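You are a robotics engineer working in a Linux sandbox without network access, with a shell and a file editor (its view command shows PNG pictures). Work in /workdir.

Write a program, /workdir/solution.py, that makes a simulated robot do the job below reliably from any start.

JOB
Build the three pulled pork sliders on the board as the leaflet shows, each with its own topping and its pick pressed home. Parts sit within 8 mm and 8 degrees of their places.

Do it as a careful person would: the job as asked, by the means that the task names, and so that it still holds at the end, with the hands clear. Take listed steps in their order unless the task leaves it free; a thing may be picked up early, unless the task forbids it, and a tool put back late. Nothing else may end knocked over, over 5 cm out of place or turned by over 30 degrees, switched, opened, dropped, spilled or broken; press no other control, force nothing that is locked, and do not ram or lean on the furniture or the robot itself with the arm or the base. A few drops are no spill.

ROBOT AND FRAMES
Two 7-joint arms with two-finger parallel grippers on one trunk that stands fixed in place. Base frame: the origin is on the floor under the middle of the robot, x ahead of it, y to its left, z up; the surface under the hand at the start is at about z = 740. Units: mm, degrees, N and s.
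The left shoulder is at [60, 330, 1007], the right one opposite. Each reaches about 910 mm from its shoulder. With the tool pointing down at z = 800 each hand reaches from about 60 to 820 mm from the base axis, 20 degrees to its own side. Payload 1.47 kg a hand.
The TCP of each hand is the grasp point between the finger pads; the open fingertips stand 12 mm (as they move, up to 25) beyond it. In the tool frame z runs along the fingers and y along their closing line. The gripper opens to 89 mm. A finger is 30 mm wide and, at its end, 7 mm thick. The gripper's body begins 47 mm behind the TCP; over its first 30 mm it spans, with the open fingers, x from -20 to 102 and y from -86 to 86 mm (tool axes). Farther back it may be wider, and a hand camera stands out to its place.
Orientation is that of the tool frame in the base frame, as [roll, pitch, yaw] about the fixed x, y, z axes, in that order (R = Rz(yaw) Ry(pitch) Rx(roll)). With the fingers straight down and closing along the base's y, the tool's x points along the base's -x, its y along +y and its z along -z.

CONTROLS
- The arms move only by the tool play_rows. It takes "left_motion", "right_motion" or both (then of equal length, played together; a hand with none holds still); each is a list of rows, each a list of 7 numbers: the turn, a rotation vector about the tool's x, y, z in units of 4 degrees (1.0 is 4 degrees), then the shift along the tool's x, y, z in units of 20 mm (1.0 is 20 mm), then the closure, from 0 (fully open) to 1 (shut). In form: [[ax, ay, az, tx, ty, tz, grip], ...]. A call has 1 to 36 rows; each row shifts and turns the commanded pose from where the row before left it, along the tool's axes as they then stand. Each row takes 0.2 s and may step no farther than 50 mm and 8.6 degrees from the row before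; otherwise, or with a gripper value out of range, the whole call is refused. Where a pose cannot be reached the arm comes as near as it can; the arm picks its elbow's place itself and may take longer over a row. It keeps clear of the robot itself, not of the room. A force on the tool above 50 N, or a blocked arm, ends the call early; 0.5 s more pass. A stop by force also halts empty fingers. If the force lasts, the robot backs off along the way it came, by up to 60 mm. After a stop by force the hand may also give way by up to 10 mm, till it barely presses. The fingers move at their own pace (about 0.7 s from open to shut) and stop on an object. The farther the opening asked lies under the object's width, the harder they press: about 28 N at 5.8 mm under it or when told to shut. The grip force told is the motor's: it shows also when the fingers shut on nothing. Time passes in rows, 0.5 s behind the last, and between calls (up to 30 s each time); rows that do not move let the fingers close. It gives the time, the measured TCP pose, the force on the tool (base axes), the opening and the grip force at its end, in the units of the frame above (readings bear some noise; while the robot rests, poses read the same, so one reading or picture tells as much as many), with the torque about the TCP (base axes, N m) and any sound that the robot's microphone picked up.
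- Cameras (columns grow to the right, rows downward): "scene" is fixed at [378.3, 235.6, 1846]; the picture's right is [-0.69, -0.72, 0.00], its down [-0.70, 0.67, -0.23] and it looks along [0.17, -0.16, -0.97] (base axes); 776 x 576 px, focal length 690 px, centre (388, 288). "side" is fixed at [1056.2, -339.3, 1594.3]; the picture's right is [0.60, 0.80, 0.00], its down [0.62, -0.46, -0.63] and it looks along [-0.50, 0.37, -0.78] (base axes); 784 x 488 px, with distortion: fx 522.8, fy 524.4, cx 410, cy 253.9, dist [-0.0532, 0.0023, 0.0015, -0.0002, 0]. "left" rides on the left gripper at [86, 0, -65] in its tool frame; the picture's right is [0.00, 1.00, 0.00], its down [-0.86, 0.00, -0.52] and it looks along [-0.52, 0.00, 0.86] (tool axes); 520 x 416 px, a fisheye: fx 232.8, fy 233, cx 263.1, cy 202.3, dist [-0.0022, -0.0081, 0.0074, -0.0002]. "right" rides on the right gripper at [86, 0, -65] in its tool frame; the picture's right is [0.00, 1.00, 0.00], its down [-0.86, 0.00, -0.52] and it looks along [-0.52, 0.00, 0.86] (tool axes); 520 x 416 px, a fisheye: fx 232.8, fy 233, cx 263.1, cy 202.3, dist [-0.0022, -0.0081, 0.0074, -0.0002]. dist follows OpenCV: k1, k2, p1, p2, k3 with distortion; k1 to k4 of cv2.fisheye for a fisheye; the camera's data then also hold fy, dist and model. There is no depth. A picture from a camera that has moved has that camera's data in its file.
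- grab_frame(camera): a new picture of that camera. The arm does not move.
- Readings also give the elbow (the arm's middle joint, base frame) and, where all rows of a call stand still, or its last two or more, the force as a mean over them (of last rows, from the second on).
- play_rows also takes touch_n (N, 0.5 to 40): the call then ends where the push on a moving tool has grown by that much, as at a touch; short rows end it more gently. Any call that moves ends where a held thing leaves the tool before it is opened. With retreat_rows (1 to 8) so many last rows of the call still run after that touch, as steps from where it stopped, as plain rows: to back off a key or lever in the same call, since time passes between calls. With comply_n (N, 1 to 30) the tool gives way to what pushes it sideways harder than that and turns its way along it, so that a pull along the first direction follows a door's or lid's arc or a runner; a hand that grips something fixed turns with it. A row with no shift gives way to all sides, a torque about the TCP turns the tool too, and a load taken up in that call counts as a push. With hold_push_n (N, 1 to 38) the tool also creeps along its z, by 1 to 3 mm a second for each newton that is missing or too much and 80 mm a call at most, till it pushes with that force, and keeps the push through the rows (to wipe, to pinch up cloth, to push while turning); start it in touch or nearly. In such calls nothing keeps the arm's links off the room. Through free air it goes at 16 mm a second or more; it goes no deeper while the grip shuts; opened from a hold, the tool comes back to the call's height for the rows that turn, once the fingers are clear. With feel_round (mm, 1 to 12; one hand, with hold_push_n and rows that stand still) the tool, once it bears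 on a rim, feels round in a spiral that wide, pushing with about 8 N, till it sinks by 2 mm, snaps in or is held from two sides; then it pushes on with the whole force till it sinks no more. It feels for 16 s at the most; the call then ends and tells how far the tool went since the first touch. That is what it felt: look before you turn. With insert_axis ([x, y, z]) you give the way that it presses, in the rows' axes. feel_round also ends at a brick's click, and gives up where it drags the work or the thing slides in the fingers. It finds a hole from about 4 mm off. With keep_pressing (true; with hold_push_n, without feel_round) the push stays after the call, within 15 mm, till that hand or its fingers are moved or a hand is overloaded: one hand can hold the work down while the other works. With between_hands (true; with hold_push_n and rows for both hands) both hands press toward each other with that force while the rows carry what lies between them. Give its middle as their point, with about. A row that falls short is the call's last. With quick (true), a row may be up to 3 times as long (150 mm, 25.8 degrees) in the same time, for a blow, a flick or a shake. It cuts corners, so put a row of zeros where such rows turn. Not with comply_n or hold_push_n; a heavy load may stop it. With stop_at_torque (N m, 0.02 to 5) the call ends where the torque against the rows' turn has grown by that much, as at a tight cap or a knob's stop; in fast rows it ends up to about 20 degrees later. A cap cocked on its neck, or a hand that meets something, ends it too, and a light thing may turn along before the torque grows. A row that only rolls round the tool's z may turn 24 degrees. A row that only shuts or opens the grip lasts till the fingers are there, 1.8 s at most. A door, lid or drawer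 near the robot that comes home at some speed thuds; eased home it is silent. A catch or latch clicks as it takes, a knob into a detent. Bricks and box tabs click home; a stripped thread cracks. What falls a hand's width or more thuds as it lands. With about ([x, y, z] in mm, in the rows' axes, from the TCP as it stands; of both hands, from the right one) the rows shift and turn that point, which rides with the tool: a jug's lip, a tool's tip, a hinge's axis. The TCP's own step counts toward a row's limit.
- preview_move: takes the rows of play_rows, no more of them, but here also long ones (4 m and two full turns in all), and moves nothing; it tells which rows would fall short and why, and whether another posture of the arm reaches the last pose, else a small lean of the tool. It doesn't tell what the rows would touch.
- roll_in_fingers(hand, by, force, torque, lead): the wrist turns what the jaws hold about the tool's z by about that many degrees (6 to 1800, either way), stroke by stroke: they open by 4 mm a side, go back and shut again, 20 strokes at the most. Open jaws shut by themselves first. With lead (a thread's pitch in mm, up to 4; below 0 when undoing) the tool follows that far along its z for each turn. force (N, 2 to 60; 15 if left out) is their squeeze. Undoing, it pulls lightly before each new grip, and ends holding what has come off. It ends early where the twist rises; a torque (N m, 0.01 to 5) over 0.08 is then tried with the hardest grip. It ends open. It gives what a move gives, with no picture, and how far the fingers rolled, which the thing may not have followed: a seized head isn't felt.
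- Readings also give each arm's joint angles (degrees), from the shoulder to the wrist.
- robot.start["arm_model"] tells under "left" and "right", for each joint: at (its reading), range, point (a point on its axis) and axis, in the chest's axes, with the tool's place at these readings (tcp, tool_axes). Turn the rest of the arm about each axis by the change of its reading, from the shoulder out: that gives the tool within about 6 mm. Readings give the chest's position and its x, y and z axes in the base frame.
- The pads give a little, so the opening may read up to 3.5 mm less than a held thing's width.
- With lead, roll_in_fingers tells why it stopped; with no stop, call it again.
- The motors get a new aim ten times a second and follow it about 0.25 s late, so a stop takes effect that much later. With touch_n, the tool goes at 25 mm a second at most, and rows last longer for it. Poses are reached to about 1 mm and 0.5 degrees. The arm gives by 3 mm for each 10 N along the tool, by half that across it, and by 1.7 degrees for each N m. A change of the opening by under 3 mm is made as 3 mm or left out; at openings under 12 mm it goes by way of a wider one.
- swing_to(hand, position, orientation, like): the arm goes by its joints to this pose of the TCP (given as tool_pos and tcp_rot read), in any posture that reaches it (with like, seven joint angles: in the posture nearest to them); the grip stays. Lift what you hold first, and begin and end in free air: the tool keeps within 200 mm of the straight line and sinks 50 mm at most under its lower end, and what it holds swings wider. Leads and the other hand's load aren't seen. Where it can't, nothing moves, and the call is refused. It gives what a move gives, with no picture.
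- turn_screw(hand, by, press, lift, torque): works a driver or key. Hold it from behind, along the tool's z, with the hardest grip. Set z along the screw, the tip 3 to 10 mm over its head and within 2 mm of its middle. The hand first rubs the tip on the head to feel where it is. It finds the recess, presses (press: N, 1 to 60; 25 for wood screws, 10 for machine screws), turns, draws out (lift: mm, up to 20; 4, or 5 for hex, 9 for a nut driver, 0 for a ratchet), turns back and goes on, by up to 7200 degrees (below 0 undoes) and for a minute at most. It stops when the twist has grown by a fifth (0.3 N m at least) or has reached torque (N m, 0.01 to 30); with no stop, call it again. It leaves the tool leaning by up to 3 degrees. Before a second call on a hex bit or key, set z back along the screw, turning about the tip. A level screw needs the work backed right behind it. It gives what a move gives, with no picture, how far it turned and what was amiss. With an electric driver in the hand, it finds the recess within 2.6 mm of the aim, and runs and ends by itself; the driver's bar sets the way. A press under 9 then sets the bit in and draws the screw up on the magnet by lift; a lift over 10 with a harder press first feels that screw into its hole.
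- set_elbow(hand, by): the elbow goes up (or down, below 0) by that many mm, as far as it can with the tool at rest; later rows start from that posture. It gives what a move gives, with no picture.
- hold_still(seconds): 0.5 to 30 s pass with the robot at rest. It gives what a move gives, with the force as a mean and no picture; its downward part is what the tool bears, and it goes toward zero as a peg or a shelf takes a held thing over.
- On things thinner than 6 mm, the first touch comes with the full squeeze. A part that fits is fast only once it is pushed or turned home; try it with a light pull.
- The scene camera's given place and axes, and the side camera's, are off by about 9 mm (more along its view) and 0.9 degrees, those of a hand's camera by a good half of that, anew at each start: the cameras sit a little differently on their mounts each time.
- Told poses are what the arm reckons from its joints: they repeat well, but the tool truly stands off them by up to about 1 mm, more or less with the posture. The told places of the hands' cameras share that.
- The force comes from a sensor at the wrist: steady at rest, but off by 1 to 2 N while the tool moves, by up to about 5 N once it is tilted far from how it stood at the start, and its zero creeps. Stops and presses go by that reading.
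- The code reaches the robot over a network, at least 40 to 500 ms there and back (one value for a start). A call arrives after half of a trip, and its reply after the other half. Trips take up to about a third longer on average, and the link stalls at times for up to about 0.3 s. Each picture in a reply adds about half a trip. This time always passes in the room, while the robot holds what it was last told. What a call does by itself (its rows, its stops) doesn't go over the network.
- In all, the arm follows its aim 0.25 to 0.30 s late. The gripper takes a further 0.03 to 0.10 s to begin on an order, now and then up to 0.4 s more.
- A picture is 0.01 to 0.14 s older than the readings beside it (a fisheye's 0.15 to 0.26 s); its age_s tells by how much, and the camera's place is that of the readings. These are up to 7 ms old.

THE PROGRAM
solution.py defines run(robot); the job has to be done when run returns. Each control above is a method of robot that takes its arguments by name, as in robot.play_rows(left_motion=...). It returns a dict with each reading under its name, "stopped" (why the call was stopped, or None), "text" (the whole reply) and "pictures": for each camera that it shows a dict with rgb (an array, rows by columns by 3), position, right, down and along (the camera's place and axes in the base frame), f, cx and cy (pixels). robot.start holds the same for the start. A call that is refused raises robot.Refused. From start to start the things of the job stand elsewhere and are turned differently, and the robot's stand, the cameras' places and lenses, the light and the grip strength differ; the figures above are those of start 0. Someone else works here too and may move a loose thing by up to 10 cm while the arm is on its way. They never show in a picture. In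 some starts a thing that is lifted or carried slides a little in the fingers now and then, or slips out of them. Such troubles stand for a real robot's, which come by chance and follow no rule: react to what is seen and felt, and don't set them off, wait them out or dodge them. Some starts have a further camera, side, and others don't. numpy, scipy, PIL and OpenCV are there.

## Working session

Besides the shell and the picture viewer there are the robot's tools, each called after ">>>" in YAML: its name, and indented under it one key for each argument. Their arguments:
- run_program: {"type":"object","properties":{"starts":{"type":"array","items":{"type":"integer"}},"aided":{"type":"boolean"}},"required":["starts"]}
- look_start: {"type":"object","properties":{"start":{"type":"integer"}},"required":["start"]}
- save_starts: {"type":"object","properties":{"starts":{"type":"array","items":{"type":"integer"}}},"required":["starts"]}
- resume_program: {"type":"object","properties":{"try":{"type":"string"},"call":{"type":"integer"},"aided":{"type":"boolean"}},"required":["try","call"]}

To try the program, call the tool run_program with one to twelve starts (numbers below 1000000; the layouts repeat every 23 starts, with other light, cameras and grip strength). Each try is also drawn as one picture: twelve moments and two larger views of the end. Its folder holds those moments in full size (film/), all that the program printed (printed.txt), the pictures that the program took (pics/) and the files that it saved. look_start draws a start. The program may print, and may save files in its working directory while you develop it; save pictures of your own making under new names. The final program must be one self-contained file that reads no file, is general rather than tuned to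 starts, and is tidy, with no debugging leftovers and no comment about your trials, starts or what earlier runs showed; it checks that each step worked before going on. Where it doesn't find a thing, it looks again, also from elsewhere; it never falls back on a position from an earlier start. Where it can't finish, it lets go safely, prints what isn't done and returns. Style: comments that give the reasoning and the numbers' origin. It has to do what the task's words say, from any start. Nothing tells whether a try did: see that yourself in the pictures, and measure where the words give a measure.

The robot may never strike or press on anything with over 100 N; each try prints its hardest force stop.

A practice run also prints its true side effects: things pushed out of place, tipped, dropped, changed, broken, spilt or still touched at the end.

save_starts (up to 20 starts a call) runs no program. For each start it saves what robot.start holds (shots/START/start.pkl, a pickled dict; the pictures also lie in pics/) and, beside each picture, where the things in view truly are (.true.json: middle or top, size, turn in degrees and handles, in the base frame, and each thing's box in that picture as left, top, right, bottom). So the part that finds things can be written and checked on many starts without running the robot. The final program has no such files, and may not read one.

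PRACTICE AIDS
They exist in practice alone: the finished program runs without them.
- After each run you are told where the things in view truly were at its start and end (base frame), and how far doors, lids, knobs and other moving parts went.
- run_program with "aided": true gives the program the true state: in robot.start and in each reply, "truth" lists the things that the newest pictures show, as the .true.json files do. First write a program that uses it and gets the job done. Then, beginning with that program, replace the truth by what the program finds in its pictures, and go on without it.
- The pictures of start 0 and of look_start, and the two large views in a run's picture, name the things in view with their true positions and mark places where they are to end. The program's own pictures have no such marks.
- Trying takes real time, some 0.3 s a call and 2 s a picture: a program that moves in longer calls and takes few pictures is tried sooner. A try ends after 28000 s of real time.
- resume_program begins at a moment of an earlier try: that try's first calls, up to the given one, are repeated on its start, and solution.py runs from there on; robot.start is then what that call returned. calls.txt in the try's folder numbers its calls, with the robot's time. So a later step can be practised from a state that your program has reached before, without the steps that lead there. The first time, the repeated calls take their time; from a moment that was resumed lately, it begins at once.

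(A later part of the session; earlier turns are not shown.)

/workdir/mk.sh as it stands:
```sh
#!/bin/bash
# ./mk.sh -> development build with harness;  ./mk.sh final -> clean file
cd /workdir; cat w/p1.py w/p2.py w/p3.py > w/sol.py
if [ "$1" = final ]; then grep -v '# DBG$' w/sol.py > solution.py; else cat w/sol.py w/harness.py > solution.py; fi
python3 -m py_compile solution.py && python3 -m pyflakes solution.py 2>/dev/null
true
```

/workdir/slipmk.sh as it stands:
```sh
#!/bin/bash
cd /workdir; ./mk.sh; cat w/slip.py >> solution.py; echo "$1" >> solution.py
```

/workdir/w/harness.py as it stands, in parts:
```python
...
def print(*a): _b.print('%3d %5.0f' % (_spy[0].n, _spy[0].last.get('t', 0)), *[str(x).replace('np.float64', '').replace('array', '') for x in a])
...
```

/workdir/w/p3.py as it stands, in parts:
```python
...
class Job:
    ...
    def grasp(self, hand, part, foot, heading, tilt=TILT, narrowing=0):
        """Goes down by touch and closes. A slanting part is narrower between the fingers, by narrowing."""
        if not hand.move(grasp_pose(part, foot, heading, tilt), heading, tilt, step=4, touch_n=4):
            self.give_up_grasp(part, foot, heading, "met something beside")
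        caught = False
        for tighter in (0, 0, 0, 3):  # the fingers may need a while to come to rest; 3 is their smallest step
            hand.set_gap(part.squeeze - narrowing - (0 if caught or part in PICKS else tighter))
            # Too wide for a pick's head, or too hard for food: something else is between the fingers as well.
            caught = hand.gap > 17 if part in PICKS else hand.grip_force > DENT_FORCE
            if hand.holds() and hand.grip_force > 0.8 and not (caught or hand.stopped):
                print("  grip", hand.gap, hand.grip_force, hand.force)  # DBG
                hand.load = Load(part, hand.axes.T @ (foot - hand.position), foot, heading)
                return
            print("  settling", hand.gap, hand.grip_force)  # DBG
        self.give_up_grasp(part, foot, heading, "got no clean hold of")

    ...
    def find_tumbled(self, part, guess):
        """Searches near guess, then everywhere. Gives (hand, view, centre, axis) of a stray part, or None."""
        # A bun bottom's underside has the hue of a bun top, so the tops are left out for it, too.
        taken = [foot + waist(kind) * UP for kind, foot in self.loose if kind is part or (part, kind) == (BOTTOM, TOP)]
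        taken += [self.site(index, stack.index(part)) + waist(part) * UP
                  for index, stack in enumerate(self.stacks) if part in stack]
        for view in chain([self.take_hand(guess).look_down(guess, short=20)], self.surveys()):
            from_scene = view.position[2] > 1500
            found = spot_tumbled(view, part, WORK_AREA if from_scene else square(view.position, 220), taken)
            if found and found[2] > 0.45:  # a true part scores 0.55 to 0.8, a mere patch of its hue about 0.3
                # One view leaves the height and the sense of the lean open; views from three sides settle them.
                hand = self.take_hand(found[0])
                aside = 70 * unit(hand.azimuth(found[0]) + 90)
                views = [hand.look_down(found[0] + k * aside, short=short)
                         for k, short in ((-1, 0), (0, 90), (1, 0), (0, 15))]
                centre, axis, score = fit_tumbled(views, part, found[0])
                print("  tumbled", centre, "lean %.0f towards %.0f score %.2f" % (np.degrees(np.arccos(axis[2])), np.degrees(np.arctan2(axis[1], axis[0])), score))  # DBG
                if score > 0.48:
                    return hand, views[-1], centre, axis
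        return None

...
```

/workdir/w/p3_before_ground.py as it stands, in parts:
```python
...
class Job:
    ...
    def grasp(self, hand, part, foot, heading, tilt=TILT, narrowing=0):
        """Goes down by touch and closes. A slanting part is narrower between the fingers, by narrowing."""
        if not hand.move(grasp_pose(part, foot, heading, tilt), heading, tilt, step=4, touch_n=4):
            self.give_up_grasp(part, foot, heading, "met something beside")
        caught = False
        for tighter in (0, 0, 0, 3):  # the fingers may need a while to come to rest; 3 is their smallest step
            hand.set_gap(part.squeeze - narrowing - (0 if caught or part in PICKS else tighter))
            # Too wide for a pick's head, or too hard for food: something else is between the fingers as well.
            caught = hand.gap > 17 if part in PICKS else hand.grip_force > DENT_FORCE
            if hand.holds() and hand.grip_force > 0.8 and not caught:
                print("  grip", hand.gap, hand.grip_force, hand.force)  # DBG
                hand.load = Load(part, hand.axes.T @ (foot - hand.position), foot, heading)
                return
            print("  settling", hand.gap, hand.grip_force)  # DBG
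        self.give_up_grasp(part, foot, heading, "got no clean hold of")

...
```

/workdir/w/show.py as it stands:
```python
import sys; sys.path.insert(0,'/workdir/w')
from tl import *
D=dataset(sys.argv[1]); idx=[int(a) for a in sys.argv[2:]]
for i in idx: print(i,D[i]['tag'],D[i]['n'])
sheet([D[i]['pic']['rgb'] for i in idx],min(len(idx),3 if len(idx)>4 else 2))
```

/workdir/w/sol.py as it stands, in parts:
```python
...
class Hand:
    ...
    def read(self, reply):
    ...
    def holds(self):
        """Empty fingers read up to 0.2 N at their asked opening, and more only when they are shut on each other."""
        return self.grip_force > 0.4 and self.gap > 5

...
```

```bash
cd /workdir && python3 w/show.py 059_start251 63 94 125 41 && sed -n '/^22[0-9]/,/^46[0-9]/p' runs/059_start251/printed.txt | cut -c1-170 | head -70
```

```text
63 ['look', 'look_down', 'find_tumbled', 'recover'] 234
94 ['look', 'look_down', 'find_tumbled', 'recover'] 312
125 ['look', 'look_down', 'find_tumbled', 'recover'] 391
41 ['look', 'look_down', 'find_tumbled', 'recover'] 158
222   378   found pickle [ 565.2 -266.7  745.3] on 744.0 miss 0.1 swell -0.6 support 1.00
224   383   grip 42.8 1.5 [-0.4  0.  -0.2]
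224   383 INJECT pickle 7 19
226   387   short [  92.4 -185.8  -36.2] 210.67881687318837 [ -8.3  23.9  35.2 126.9 -80.8  29.  103.5]
229   390 Setback: the pickle slipped out of the fingers.
234   397    ~ AT pickle slice [559.0, -152.0, 754.0] tilt 12 pic 63
243   413   tumbled [595.5  31.8 758.7] lean 51 towards -119 score 0.02
256   438   tumbled [ 560.  -153.1  750.5] lean 11 towards 157 score 0.44
272   464   tumbled [ 559.5 -152.4  750.9] lean 9 towards 174 score 0.47
288   491   tumbled [ 558.5 -153.6  754.6] lean 33 towards -135 score 0.44
303   517   found pickle [ 558.6 -152.7  750.2] on 754.0 miss 0.3 swell -1.0 support 0.88
305   521   settling 42.8 0.5
306   522   settling 42.8 0.2
307   524   settling 42.8 0.6
308   526   settling 40.0 0.0
308   526 Setback: the fingers got no clean hold of the pickle.
312   530    ~ AT pickle slice [558.0, -149.0, 754.0] tilt 12 pic 94
320   540   tumbled [ 557.7 -150.4  754.8] lean 34 towards -131 score 0.44
325   554   short [-1.8  0.6 -2.8] 3.40505151668288 [ 28.2 -24.9 -53.1 141.2 -40.   28.7  29. ]
334   564   tumbled [ 556.3 -150.1  756.6] lean 33 towards -131 score 0.46
350   592   tumbled [ 556.8 -150.2  755.1] lean 34 towards -152 score 0.47
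366   619   tumbled [ 556.1 -150.6  757.5] lean 36 towards 178 score 0.47
376   639   short [-0.5  1.1 -2.9] 3.1615647983221034 [ 31.6 -26.3 -56.1 140.5 -42.8  30.1  30.7]
382   648   found pickle [ 557.1 -149.4  751.4] on 754.0 miss 0.2 swell -1.0 support 0.83
384   652   settling 42.0 0.1
385   653   settling 42.0 0.1
386   654   settling 42.0 0.0
387   656   settling 39.1 0.0
387   656 Setback: the fingers got no clean hold of the pickle.
391   661    ~ AT pickle slice [554.0, -148.0, 753.0] tilt 11 pic 125
399   670   tumbled [ 554.2 -149.1  754.2] lean 27 towards -107 score 0.48
412   694   tumbled [ 554.4 -149.2  754.3] lean 25 towards -102 score 0.48
421   711   found pickle [ 553.8 -148.2  751.4] on 754.0 miss 0.3 swell -0.3 support 0.85
423   715   settling 42.4 0.4
424   716   settling 42.4 0.2
425   718   settling 42.4 0.2
426   719   settling 39.1 0.2
426   719 Setback: the fingers got no clean hold of the pickle.
430   725    ~ AT pickle slice [551.0, -148.0, 753.0] tilt 10 pic 139
438   734   tumbled [ 551.4 -150.1  753.9] lean 27 towards -93 score 0.48
446   754    >> stopped in row 2 (left hand): the held thing left the tool; the commanded p (42.8, 5.1, [552.7, -147.9, 777.6])
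447   755   grip 42.0 2.5 [-1.3  0.2  0.4]
447   755   laying flat left turn -49 skew 0 lean -27
451   765    >> stopped in row 14 (left hand): the force on the tool changed by as much as  (41.5, 2.2, [338.7, -82.1, 767.7])
457   774    ~ AT pickle slice [346.0, -92.0, 745.0] tilt 0 pic 146
465   782   tumbled [346.  -92.7 744.6] lean 4 towards -157 score 0.63
```

View /workdir/w/a.png

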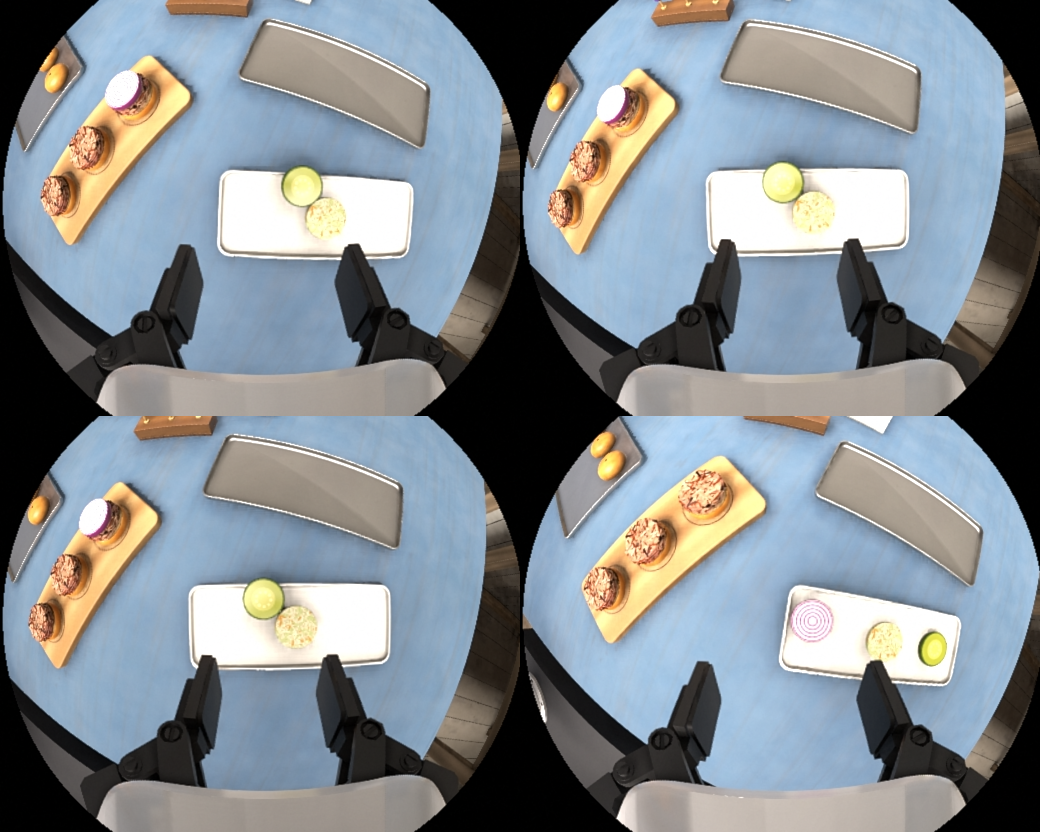

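```bash
cd /workdir && python3 - <<'EOF'
import glob,re,numpy as np
rows=[]
for f in sorted(glob.glob('runs/0[45]*/printed.txt')):
    ats=[]
    for l in open(f):
        m=re.search(r'~ AT (.*) \[([-\d., ]+)\] tilt (\d+)',l)
        if m: ats.append((m[1],np.array(eval(m[2])),int(m[3])))
        m=re.search(r'tumbled \[([-\d. ]+)\] lean (\d+) towards (-?\d+) score ([\d.]+)',l)
        if m:
            c=np.array([float(x) for x in m[1].split()])
            near=[a for a in ats[-4:] if np.linalg.norm(a[1]-c)<12]
            rows.append((f[5:17],c,int(m[2]),float(m[4]),near[-1] if near else None))
print(len(rows))
print('true low:',sorted((r[3],r[4][0][:6],r[0]) for r in rows if r[4] and r[3]<0.53))
print('unmatched:',sorted((r[3],r[0],tuple(r[1].round())) for r in rows if not r[4]))
print('flat true, est lean >12:',[(r[4][0][:6],r[4][2],r[2],r[4][1][2],r[1][2]) for r in rows if r[4] and min(r[4][2],180-r[4][2])<8 and r[2]>12])
EOF
```

```text
112
true low: [(0.44, 'pickle', '059_start251'), (0.44, 'pickle', '059_start251'), (0.44, 'pickle', '059_start251'), (0.46, 'pickle', '059_start251'), (0.47, 'pickle', '059_start251'), (0.47, 'pickle', '059_start251'), (0.47, 'pickle', '059_start251'), (0.48, 'pickle', '059_start251'), (0.48, 'pickle', '059_start251'), (0.48, 'pickle', '059_start251'), (0.49, 'onion ', '059_start251'), (0.51, 'colesl', '059_start251'), (0.52, 'colesl', '059_start226'), (0.52, 'onion ', '059_start251')]
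unmatched: [(0.02, '059_start251', (np.float64(596.0), np.float64(32.0), np.float64(759.0))), (0.59, '046_start239', (np.float64(537.0), np.float64(-228.0), np.float64(748.0)))]
flat true, est lean >12: [('colesl', 180, 19, np.float64(763.0), np.float64(763.7)), ('bun bo', 0, 20, np.float64(752.0), np.float64(758.5)), ('bun bo', 0, 23, np.float64(752.0), np.float64(758.2)), ('bun bo', 0, 20, np.float64(752.0), np.float64(757.6)), ('bun bo', 0, 15, np.float64(752.0), np.float64(755.7)), ('pulled', 0, 15, np.float64(753.0), np.float64(752.7)), ('bun bo', 0, 13, np.float64(748.0), np.float64(750.9)), ('pickle', 0, 14, np.float64(759.0), np.float64(760.0)), ('bun to', 0, 13, np.float64(757.0), np.float64(748.5)), ('bun to', 0, 15, np.float64(757.0), np.float64(748.1)), ('bun to', 0, 17, np.float64(757.0), np.float64(749.1)), ('bun bo', 0, 13, np.float64(748.0), np.float64(751.1)), ('bun to', 0, 17, np.float64(757.0), np.float64(749.2)), ('bun bo', 0, 19, np.float64(760.0), np.float64(766.2)), ('bun bo', 0, 14, np.float64(748.0), np.float64(751.4)), ('bun bo', 0, 16, np.float64(748.0), np.float64(752.0)), ('bun to', 0, 17, np.float64(757.0), np.float64(749.4)), ('pickle', 0, 30, np.float64(759.0), np.float64(758.3)), ('pickle', 0, 27, np.float64(759.0), np.float64(758.5)), ('colesl', 0, 13, np.float64(749.0), np.float64(749.5)), ('pickle', 0, 20, np.float64(749.0), np.float64(750.3)), ('onion ', 0, 21, np.float64(749.0), np.float64(753.7)), ('onion ', 0, 23, np.float64(749.0), np.float64(752.1))]
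```

```bash
cd /workdir && cp w/p3_before_ground.py w/p3.py && python3 - <<'EOF'
p='w/p3.py'; s=open(p).read()
old='''            if hand.holds() and hand.grip_force > 0.8 and not caught:
'''
new='''            if hand.holds() and hand.grip_force > 0.8 and not (caught or hand.stopped):
'''
assert old in s; s=s.replace(old,new)
old='''            if found and found[2] > 0.45:  # a true part scores 0.55 to 0.8, a mere patch of its hue about 0.3
'''
new='''            if found and found[2] > 0.42:  # a true part scores 0.45 to 0.8, a mere patch of its hue about 0.3
'''
assert old in s; s=s.replace(old,new)
old='''                if score > 0.48:
'''
new='''                if score > 0.42:
'''
assert old in s; s=s.replace(old,new)
open(p,'w').write(s)
EOF
./slipmk.sh "SEED=5; KINDS=PARTS[2:5]; CHANCE=0.8; SPAN=(0.1,0.45)"; diff w/p3_before_ground.py w/p3.py
```

```text
329c329
<             if hand.holds() and hand.grip_force > 0.8 and not caught:
---
>             if hand.holds() and hand.grip_force > 0.8 and not (caught or hand.stopped):
425c425
<             if found and found[2] > 0.45:  # a true part scores 0.55 to 0.8, a mere patch of its hue about 0.3
---
>             if found and found[2] > 0.42:  # a true part scores 0.45 to 0.8, a mere patch of its hue about 0.3
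433c433
<                 if score > 0.48:
---
>                 if score > 0.42:
```

>>> run_program:
  starts: [251,239,218]
  aided: true

```text
start 251: the program ran to its end; ended at 728 s after 434 calls; force stops 0; side effects: none; picture: runs/060_start251/film.png
truly, at the start (base frame, mm): slider board middle [499.0, 119.0, 749.0], turned -23.0 degrees; bun bottom middle [565.0, 509.0, 752.0], turned -114.0 degrees; pulled pork portion middle [715.0, -70.0, 753.0], turned -85.0 degrees; coleslaw portion middle [537.0, -194.0, 749.0], turned -69.0 degrees; bun top middle [651.0, 470.0, 757.0], turned -114.0 degrees; bun bottom middle [530.0, 431.0, 752.0], turned -114.0 degrees; pulled pork portion middle [723.0, -154.0, 753.0], turned -85.0 degrees; pickle slice middle [565.0, -267.0, 749.0], turned -69.0 degrees; bun top middle [616.0, 393.0, 757.0], turned -114.0 degrees; bun bottom middle [496.0, 354.0, 752.0], turned -114.0 degrees; pulled pork portion middle [731.0, -239.0, 753.0], turned -85.0 degrees; onion slice middle [509.0, -121.0, 749.0], turned -69.0 degrees; bun top middle [581.0, 315.0, 757.0], turned -114.0 degrees; yellow pick middle [771.0, 79.0, 777.0], turned -79.0 degrees; green pick middle [779.0, 35.0, 777.0], turned -79.0 degrees; purple pick middle [762.0, 123.0, 777.0], turned -79.0 degrees
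truly, at the end (base frame, mm): slider board middle [499.0, 119.0, 749.0], turned -23.0 degrees; bun bottom middle [416.0, 153.0, 766.0], turned -162.0 degrees; pulled pork portion middle [580.0, 84.0, 783.0], turned -98.0 degrees; coleslaw portion middle [415.0, 153.0, 797.0], turned -30.0 degrees; bun top middle [420.0, 152.0, 815.0], turned -151.0 degrees; bun bottom middle [499.0, 119.0, 766.0], turned -152.0 degrees; pulled pork portion middle [497.0, 119.0, 783.0], turned -55.0 degrees; pickle slice middle [499.0, 119.0, 796.0], turned 1.0 degrees; bun top middle [500.0, 117.0, 814.0], turned -147.0 degrees; bun bottom middle [581.0, 83.0, 766.0], turned -143.0 degrees; pulled pork portion middle [416.0, 153.0, 783.0], turned -39.0 degrees; onion slice middle [578.0, 85.0, 797.0], turned 1.0 degrees; bun top middle [581.0, 84.0, 815.0], turned -63.0 degrees; yellow pick middle [420.0, 152.0, 838.0], turned -86.0 degrees; green pick middle [500.0, 117.0, 837.0], turned -83.0 degrees; purple pick middle [581.0, 84.0, 838.0], turned -88.0 degrees
                                                                                                                                                                                                                                                                                                                                                                                                                                                                                                                                                                                                                                                                                                                                                                                                                                                                                                                                                                                                                                                                                                                                                                                                                                                                                                                                                                                  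                                                                                                                                                                                                                                                                                                                                                                                                                                                                                                                                                                                                                                                                                                                                                                                                                                                                                                                                                                                                                                                                                                                                                                                                                .

start 239: the program ran to its end; ended at 653 s after 444 calls; force stops 0; side effects: none; picture: runs/060_start239/film.png
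truly, at the start (base frame, mm): slider board middle [656.0, 12.0, 749.0], turned -93.0 degrees; bun bottom middle [589.0, 447.0, 752.0], turned -106.0 degrees; pulled pork portion middle [757.0, -260.0, 753.0], turned -101.0 degrees; coleslaw portion middle [542.0, -308.0, 749.0], turned -87.0 degrees; bun top middle [680.0, 422.0, 757.0], turned -106.0 degrees; bun bottom middle [566.0, 365.0, 752.0], turned -106.0 degrees; pulled pork portion middle [741.0, -343.0, 753.0], turned -101.0 degrees; pickle slice middle [546.0, -385.0, 749.0], turned -87.0 degrees; bun top middle [657.0, 340.0, 757.0], turned -106.0 degrees; bun bottom middle [544.0, 283.0, 752.0], turned -106.0 degrees; pulled pork portion middle [725.0, -427.0, 753.0], turned -101.0 degrees; onion slice middle [537.0, -230.0, 749.0], turned -87.0 degrees; bun top middle [634.0, 258.0, 757.0], turned -106.0 degrees; yellow pick middle [798.0, -113.0, 777.0], turned -76.0 degrees; green pick middle [808.0, -157.0, 777.0], turned -76.0 degrees; purple pick middle [787.0, -70.0, 777.0], turned -76.0 degrees
truly, at the end (base frame, mm): slider board middle [656.0, 12.0, 749.0], turned -93.0 degrees; bun bottom middle [650.0, -78.0, 766.0], turned -151.0 degrees; pulled pork portion middle [660.0, 101.0, 783.0], turned -70.0 degrees; coleslaw portion middle [661.0, 101.0, 797.0], turned -69.0 degrees; bun top middle [652.0, -74.0, 815.0], turned -149.0 degrees; bun bottom middle [656.0, 14.0, 766.0], turned -138.0 degrees; pulled pork portion middle [656.0, 12.0, 783.0], turned -71.0 degrees; pickle slice middle [657.0, 12.0, 797.0], turned -52.0 degrees; bun top middle [658.0, 14.0, 815.0], turned -132.0 degrees; bun bottom middle [662.0, 101.0, 766.0], turned -120.0 degrees; pulled pork portion middle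 [651.0, -77.0, 783.0], turned -75.0 degrees; onion slice middle [652.0, -77.0, 797.0], turned -104.0 degrees; bun top middle [664.0, 102.0, 815.0], turned -121.0 degrees; yellow pick middle [664.0, 102.0, 838.0], turned -58.0 degrees; green pick middle [658.0, 14.0, 837.0], turned -60.0 degrees; purple pick middle [652.0, -74.0, 838.0], turned -73.0 degrees
                                                                                                                                                                                                                                                                                                                                                                                                                                                                                                                                                                                                                                                                                                                                                                                                                                                                                                                                                                                                                                                                                                                                                                                                                                                                                                                                                                                                                                                                                                                                                                                                                                                                                                                                                                                                                                                                                                                                                                                                                                                                                                                       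                                                                                                                                                                                                                                                                                                                                                                                                                                                                           .

start 218: the program ran to its end; ended at 651 s after 388 calls; force stops 0; side effects: none; picture: runs/060_start218/film.png
truly, at the start (base frame, mm): slider board middle [542.0, 42.0, 749.0], turned -150.0 degrees; bun bottom middle [620.0, 510.0, 752.0], turned -109.0 degrees; pulled pork portion middle [701.0, -173.0, 753.0], turned -86.0 degrees; coleslaw portion middle [511.0, -265.0, 749.0], turned -84.0 degrees; bun top middle [709.0, 479.0, 757.0], turned -109.0 degrees; bun bottom middle [592.0, 430.0, 752.0], turned -109.0 degrees; pulled pork portion middle [706.0, -258.0, 753.0], turned -86.0 degrees; pickle slice middle [520.0, -343.0, 749.0], turned -84.0 degrees; bun top middle [681.0, 399.0, 757.0], turned -109.0 degrees; bun bottom middle [564.0, 350.0, 752.0], turned -109.0 degrees; pulled pork portion middle [712.0, -343.0, 753.0], turned -86.0 degrees; onion slice middle [502.0, -187.0, 749.0], turned -84.0 degrees; bun top middle [653.0, 319.0, 757.0], turned -109.0 degrees; yellow pick middle [739.0, 91.0, 777.0], turned -85.0 degrees; green pick middle [743.0, 46.0, 777.0], turned -85.0 degrees; purple pick middle [735.0, 136.0, 777.0], turned -85.0 degrees
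truly, at the end (base frame, mm): slider board middle [542.0, 42.0, 749.0], turned -150.0 degrees; bun bottom middle [465.0, -4.0, 766.0], turned -167.0 degrees; pulled pork portion middle [619.0, 88.0, 783.0], turned -64.0 degrees; coleslaw portion middle [618.0, 86.0, 797.0], turned -26.0 degrees; bun top middle [463.0, -3.0, 815.0], turned -161.0 degrees; bun bottom middle [542.0, 41.0, 766.0], turned -150.0 degrees; pulled pork portion middle [540.0, 42.0, 783.0], turned -55.0 degrees; pickle slice middle [542.0, 43.0, 797.0], turned -46.0 degrees; bun top middle [543.0, 42.0, 815.0], turned -146.0 degrees; bun bottom middle [616.0, 85.0, 766.0], turned -136.0 degrees; pulled pork portion middle [467.0, -3.0, 783.0], turned -46.0 degrees; onion slice middle [467.0, -2.0, 797.0], turned -63.0 degrees; bun top middle [620.0, 86.0, 815.0], turned -131.0 degrees; yellow pick middle [620.0, 86.0, 838.0], turned -74.0 degrees; green pick middle [543.0, 42.0, 838.0], turned -94.0 degrees; purple pick middle [463.0, -3.0, 838.0], turned -107.0 degrees
                                                                                                                                                                                                                                                                                                                                                                                                                                                                                                                                                                                                                                                                                                                                                                                                                                                                                                                                                                                                                                                                                                                                                                                                                                                                                                                                                                                      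                                                                                                                                                                                                                                                                                                                                                                                                                                                                                                                                                                                                                                                                                                                                                                                                                                                                                                                                                                                                                                                                                                                                                                                                            .
```

>>> look_start:
  start: 203

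```text
t: 0.0
left_tool_pos: [464.0, 233.0, 1032.4]
left_tcp_rot: [-180.0, 0.0, -179.9]
left_wrist_force: [0.0, 0.0, 0.0]
left_moment: [0.0, 0.0, 0.0]
left_finger_gap: 88.7
left_finger_force: 0.1
left_joint angles: [73.8, -21.5, -51.8, 118.6, -17.3, 75.8, -151.5]
left_elbow: [78.0, 415.8, 1292.0]
right_tool_pos: [441.8, -136.7, 1016.5]
right_tcp_rot: [180.0, 0.0, -179.9]
right_wrist_force: [0.0, 0.0, 0.0]
right_moment: [0.0, 0.0, 0.0]
right_finger_gap: 88.7
right_finger_force: 0.0
right_joint angles: [57.5, -10.9, -28.3, 119.0, -5.5, 70.8, -148.6]
right_elbow: [76.0, -352.1, 1302.9]
chest position: [0.1, -0.0, 1007.1]
chest axes: [[1.0, 0.0, 0.0], [0.0, 1.0, 0.0], [0.0, 0.0, 1.0]]
pictures: runs/061_start203/pics/000_scene.png, runs/061_start203/pics/000_right.png, runs/061_start203/pics/000_left.png, runs/061_start203/pics/000_side.png
```

View /workdir/runs/061_start203/pics/000_scene.png

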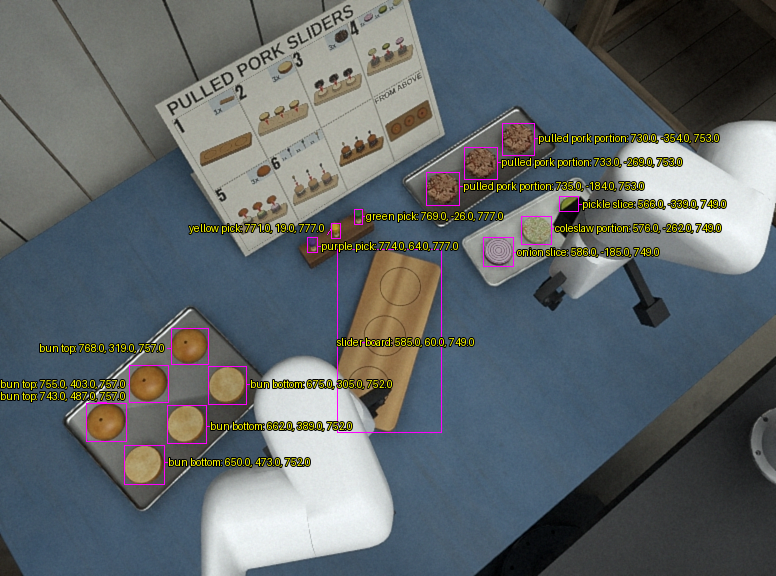

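View /workdir/runs/059_start203/film.png

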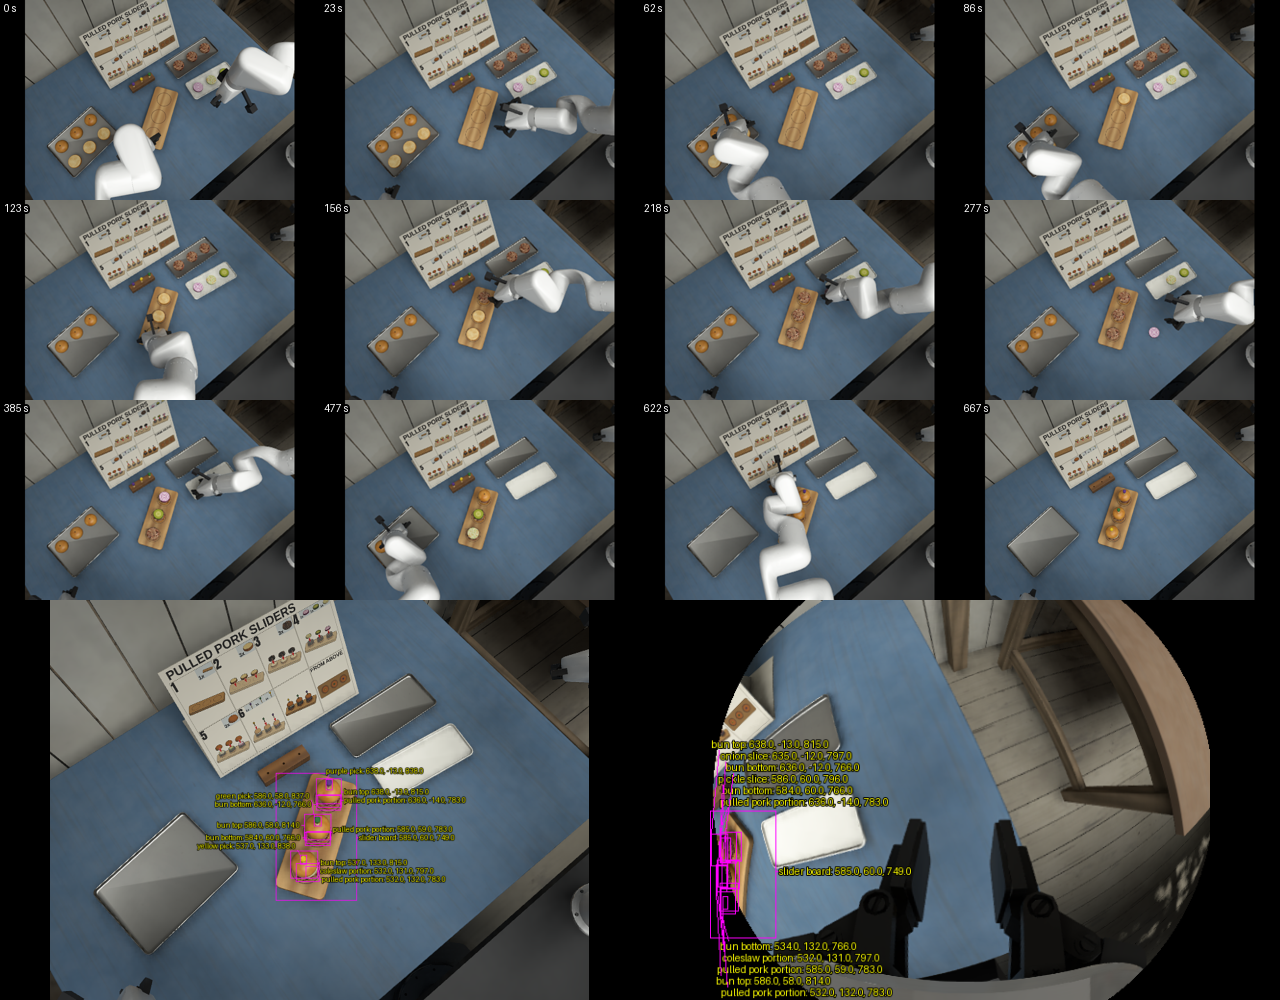

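```bash
cd /workdir && ./mk.sh final && awk 'length>120' solution.py; wc -l solution.py; grep -n -i -E "DBG|truth|open\(|pickle\.|start [0-9]|trial|run [0-9]" solution.py; grep -n "print(" solution.py; cp solution.py w/final_v1.py; md5sum solution.py; cat w/ok.py
```

```text
1334 solution.py
777:                print("Looking again: %s." % trouble)
1313:                print("Setback: %s." % trouble)
1325:        print("The three sliders are built.")
1328:        print("Stopped: %s. Not done: %s." % (trouble, ", ".join(left) or "the last check"))
1334:            print("The %s hand is not parked: %s." % (hand.side, trouble))
f817f99db6c412b662d3c7f089f980e6  solution.py
# usage: ok.py RUN  -> summary of setbacks of each try
import sys,glob,re
for f in sorted(glob.glob(f'/workdir/runs/{sys.argv[1]}_*/printed.txt')):
    L=[l.rstrip() for l in open(f)]
    print(f.split('/')[3],[re.sub(r'\s+',' ',l)[:90] for l in L if re.search('Setback|Stopped|again|built|Error|parked',l)])
```

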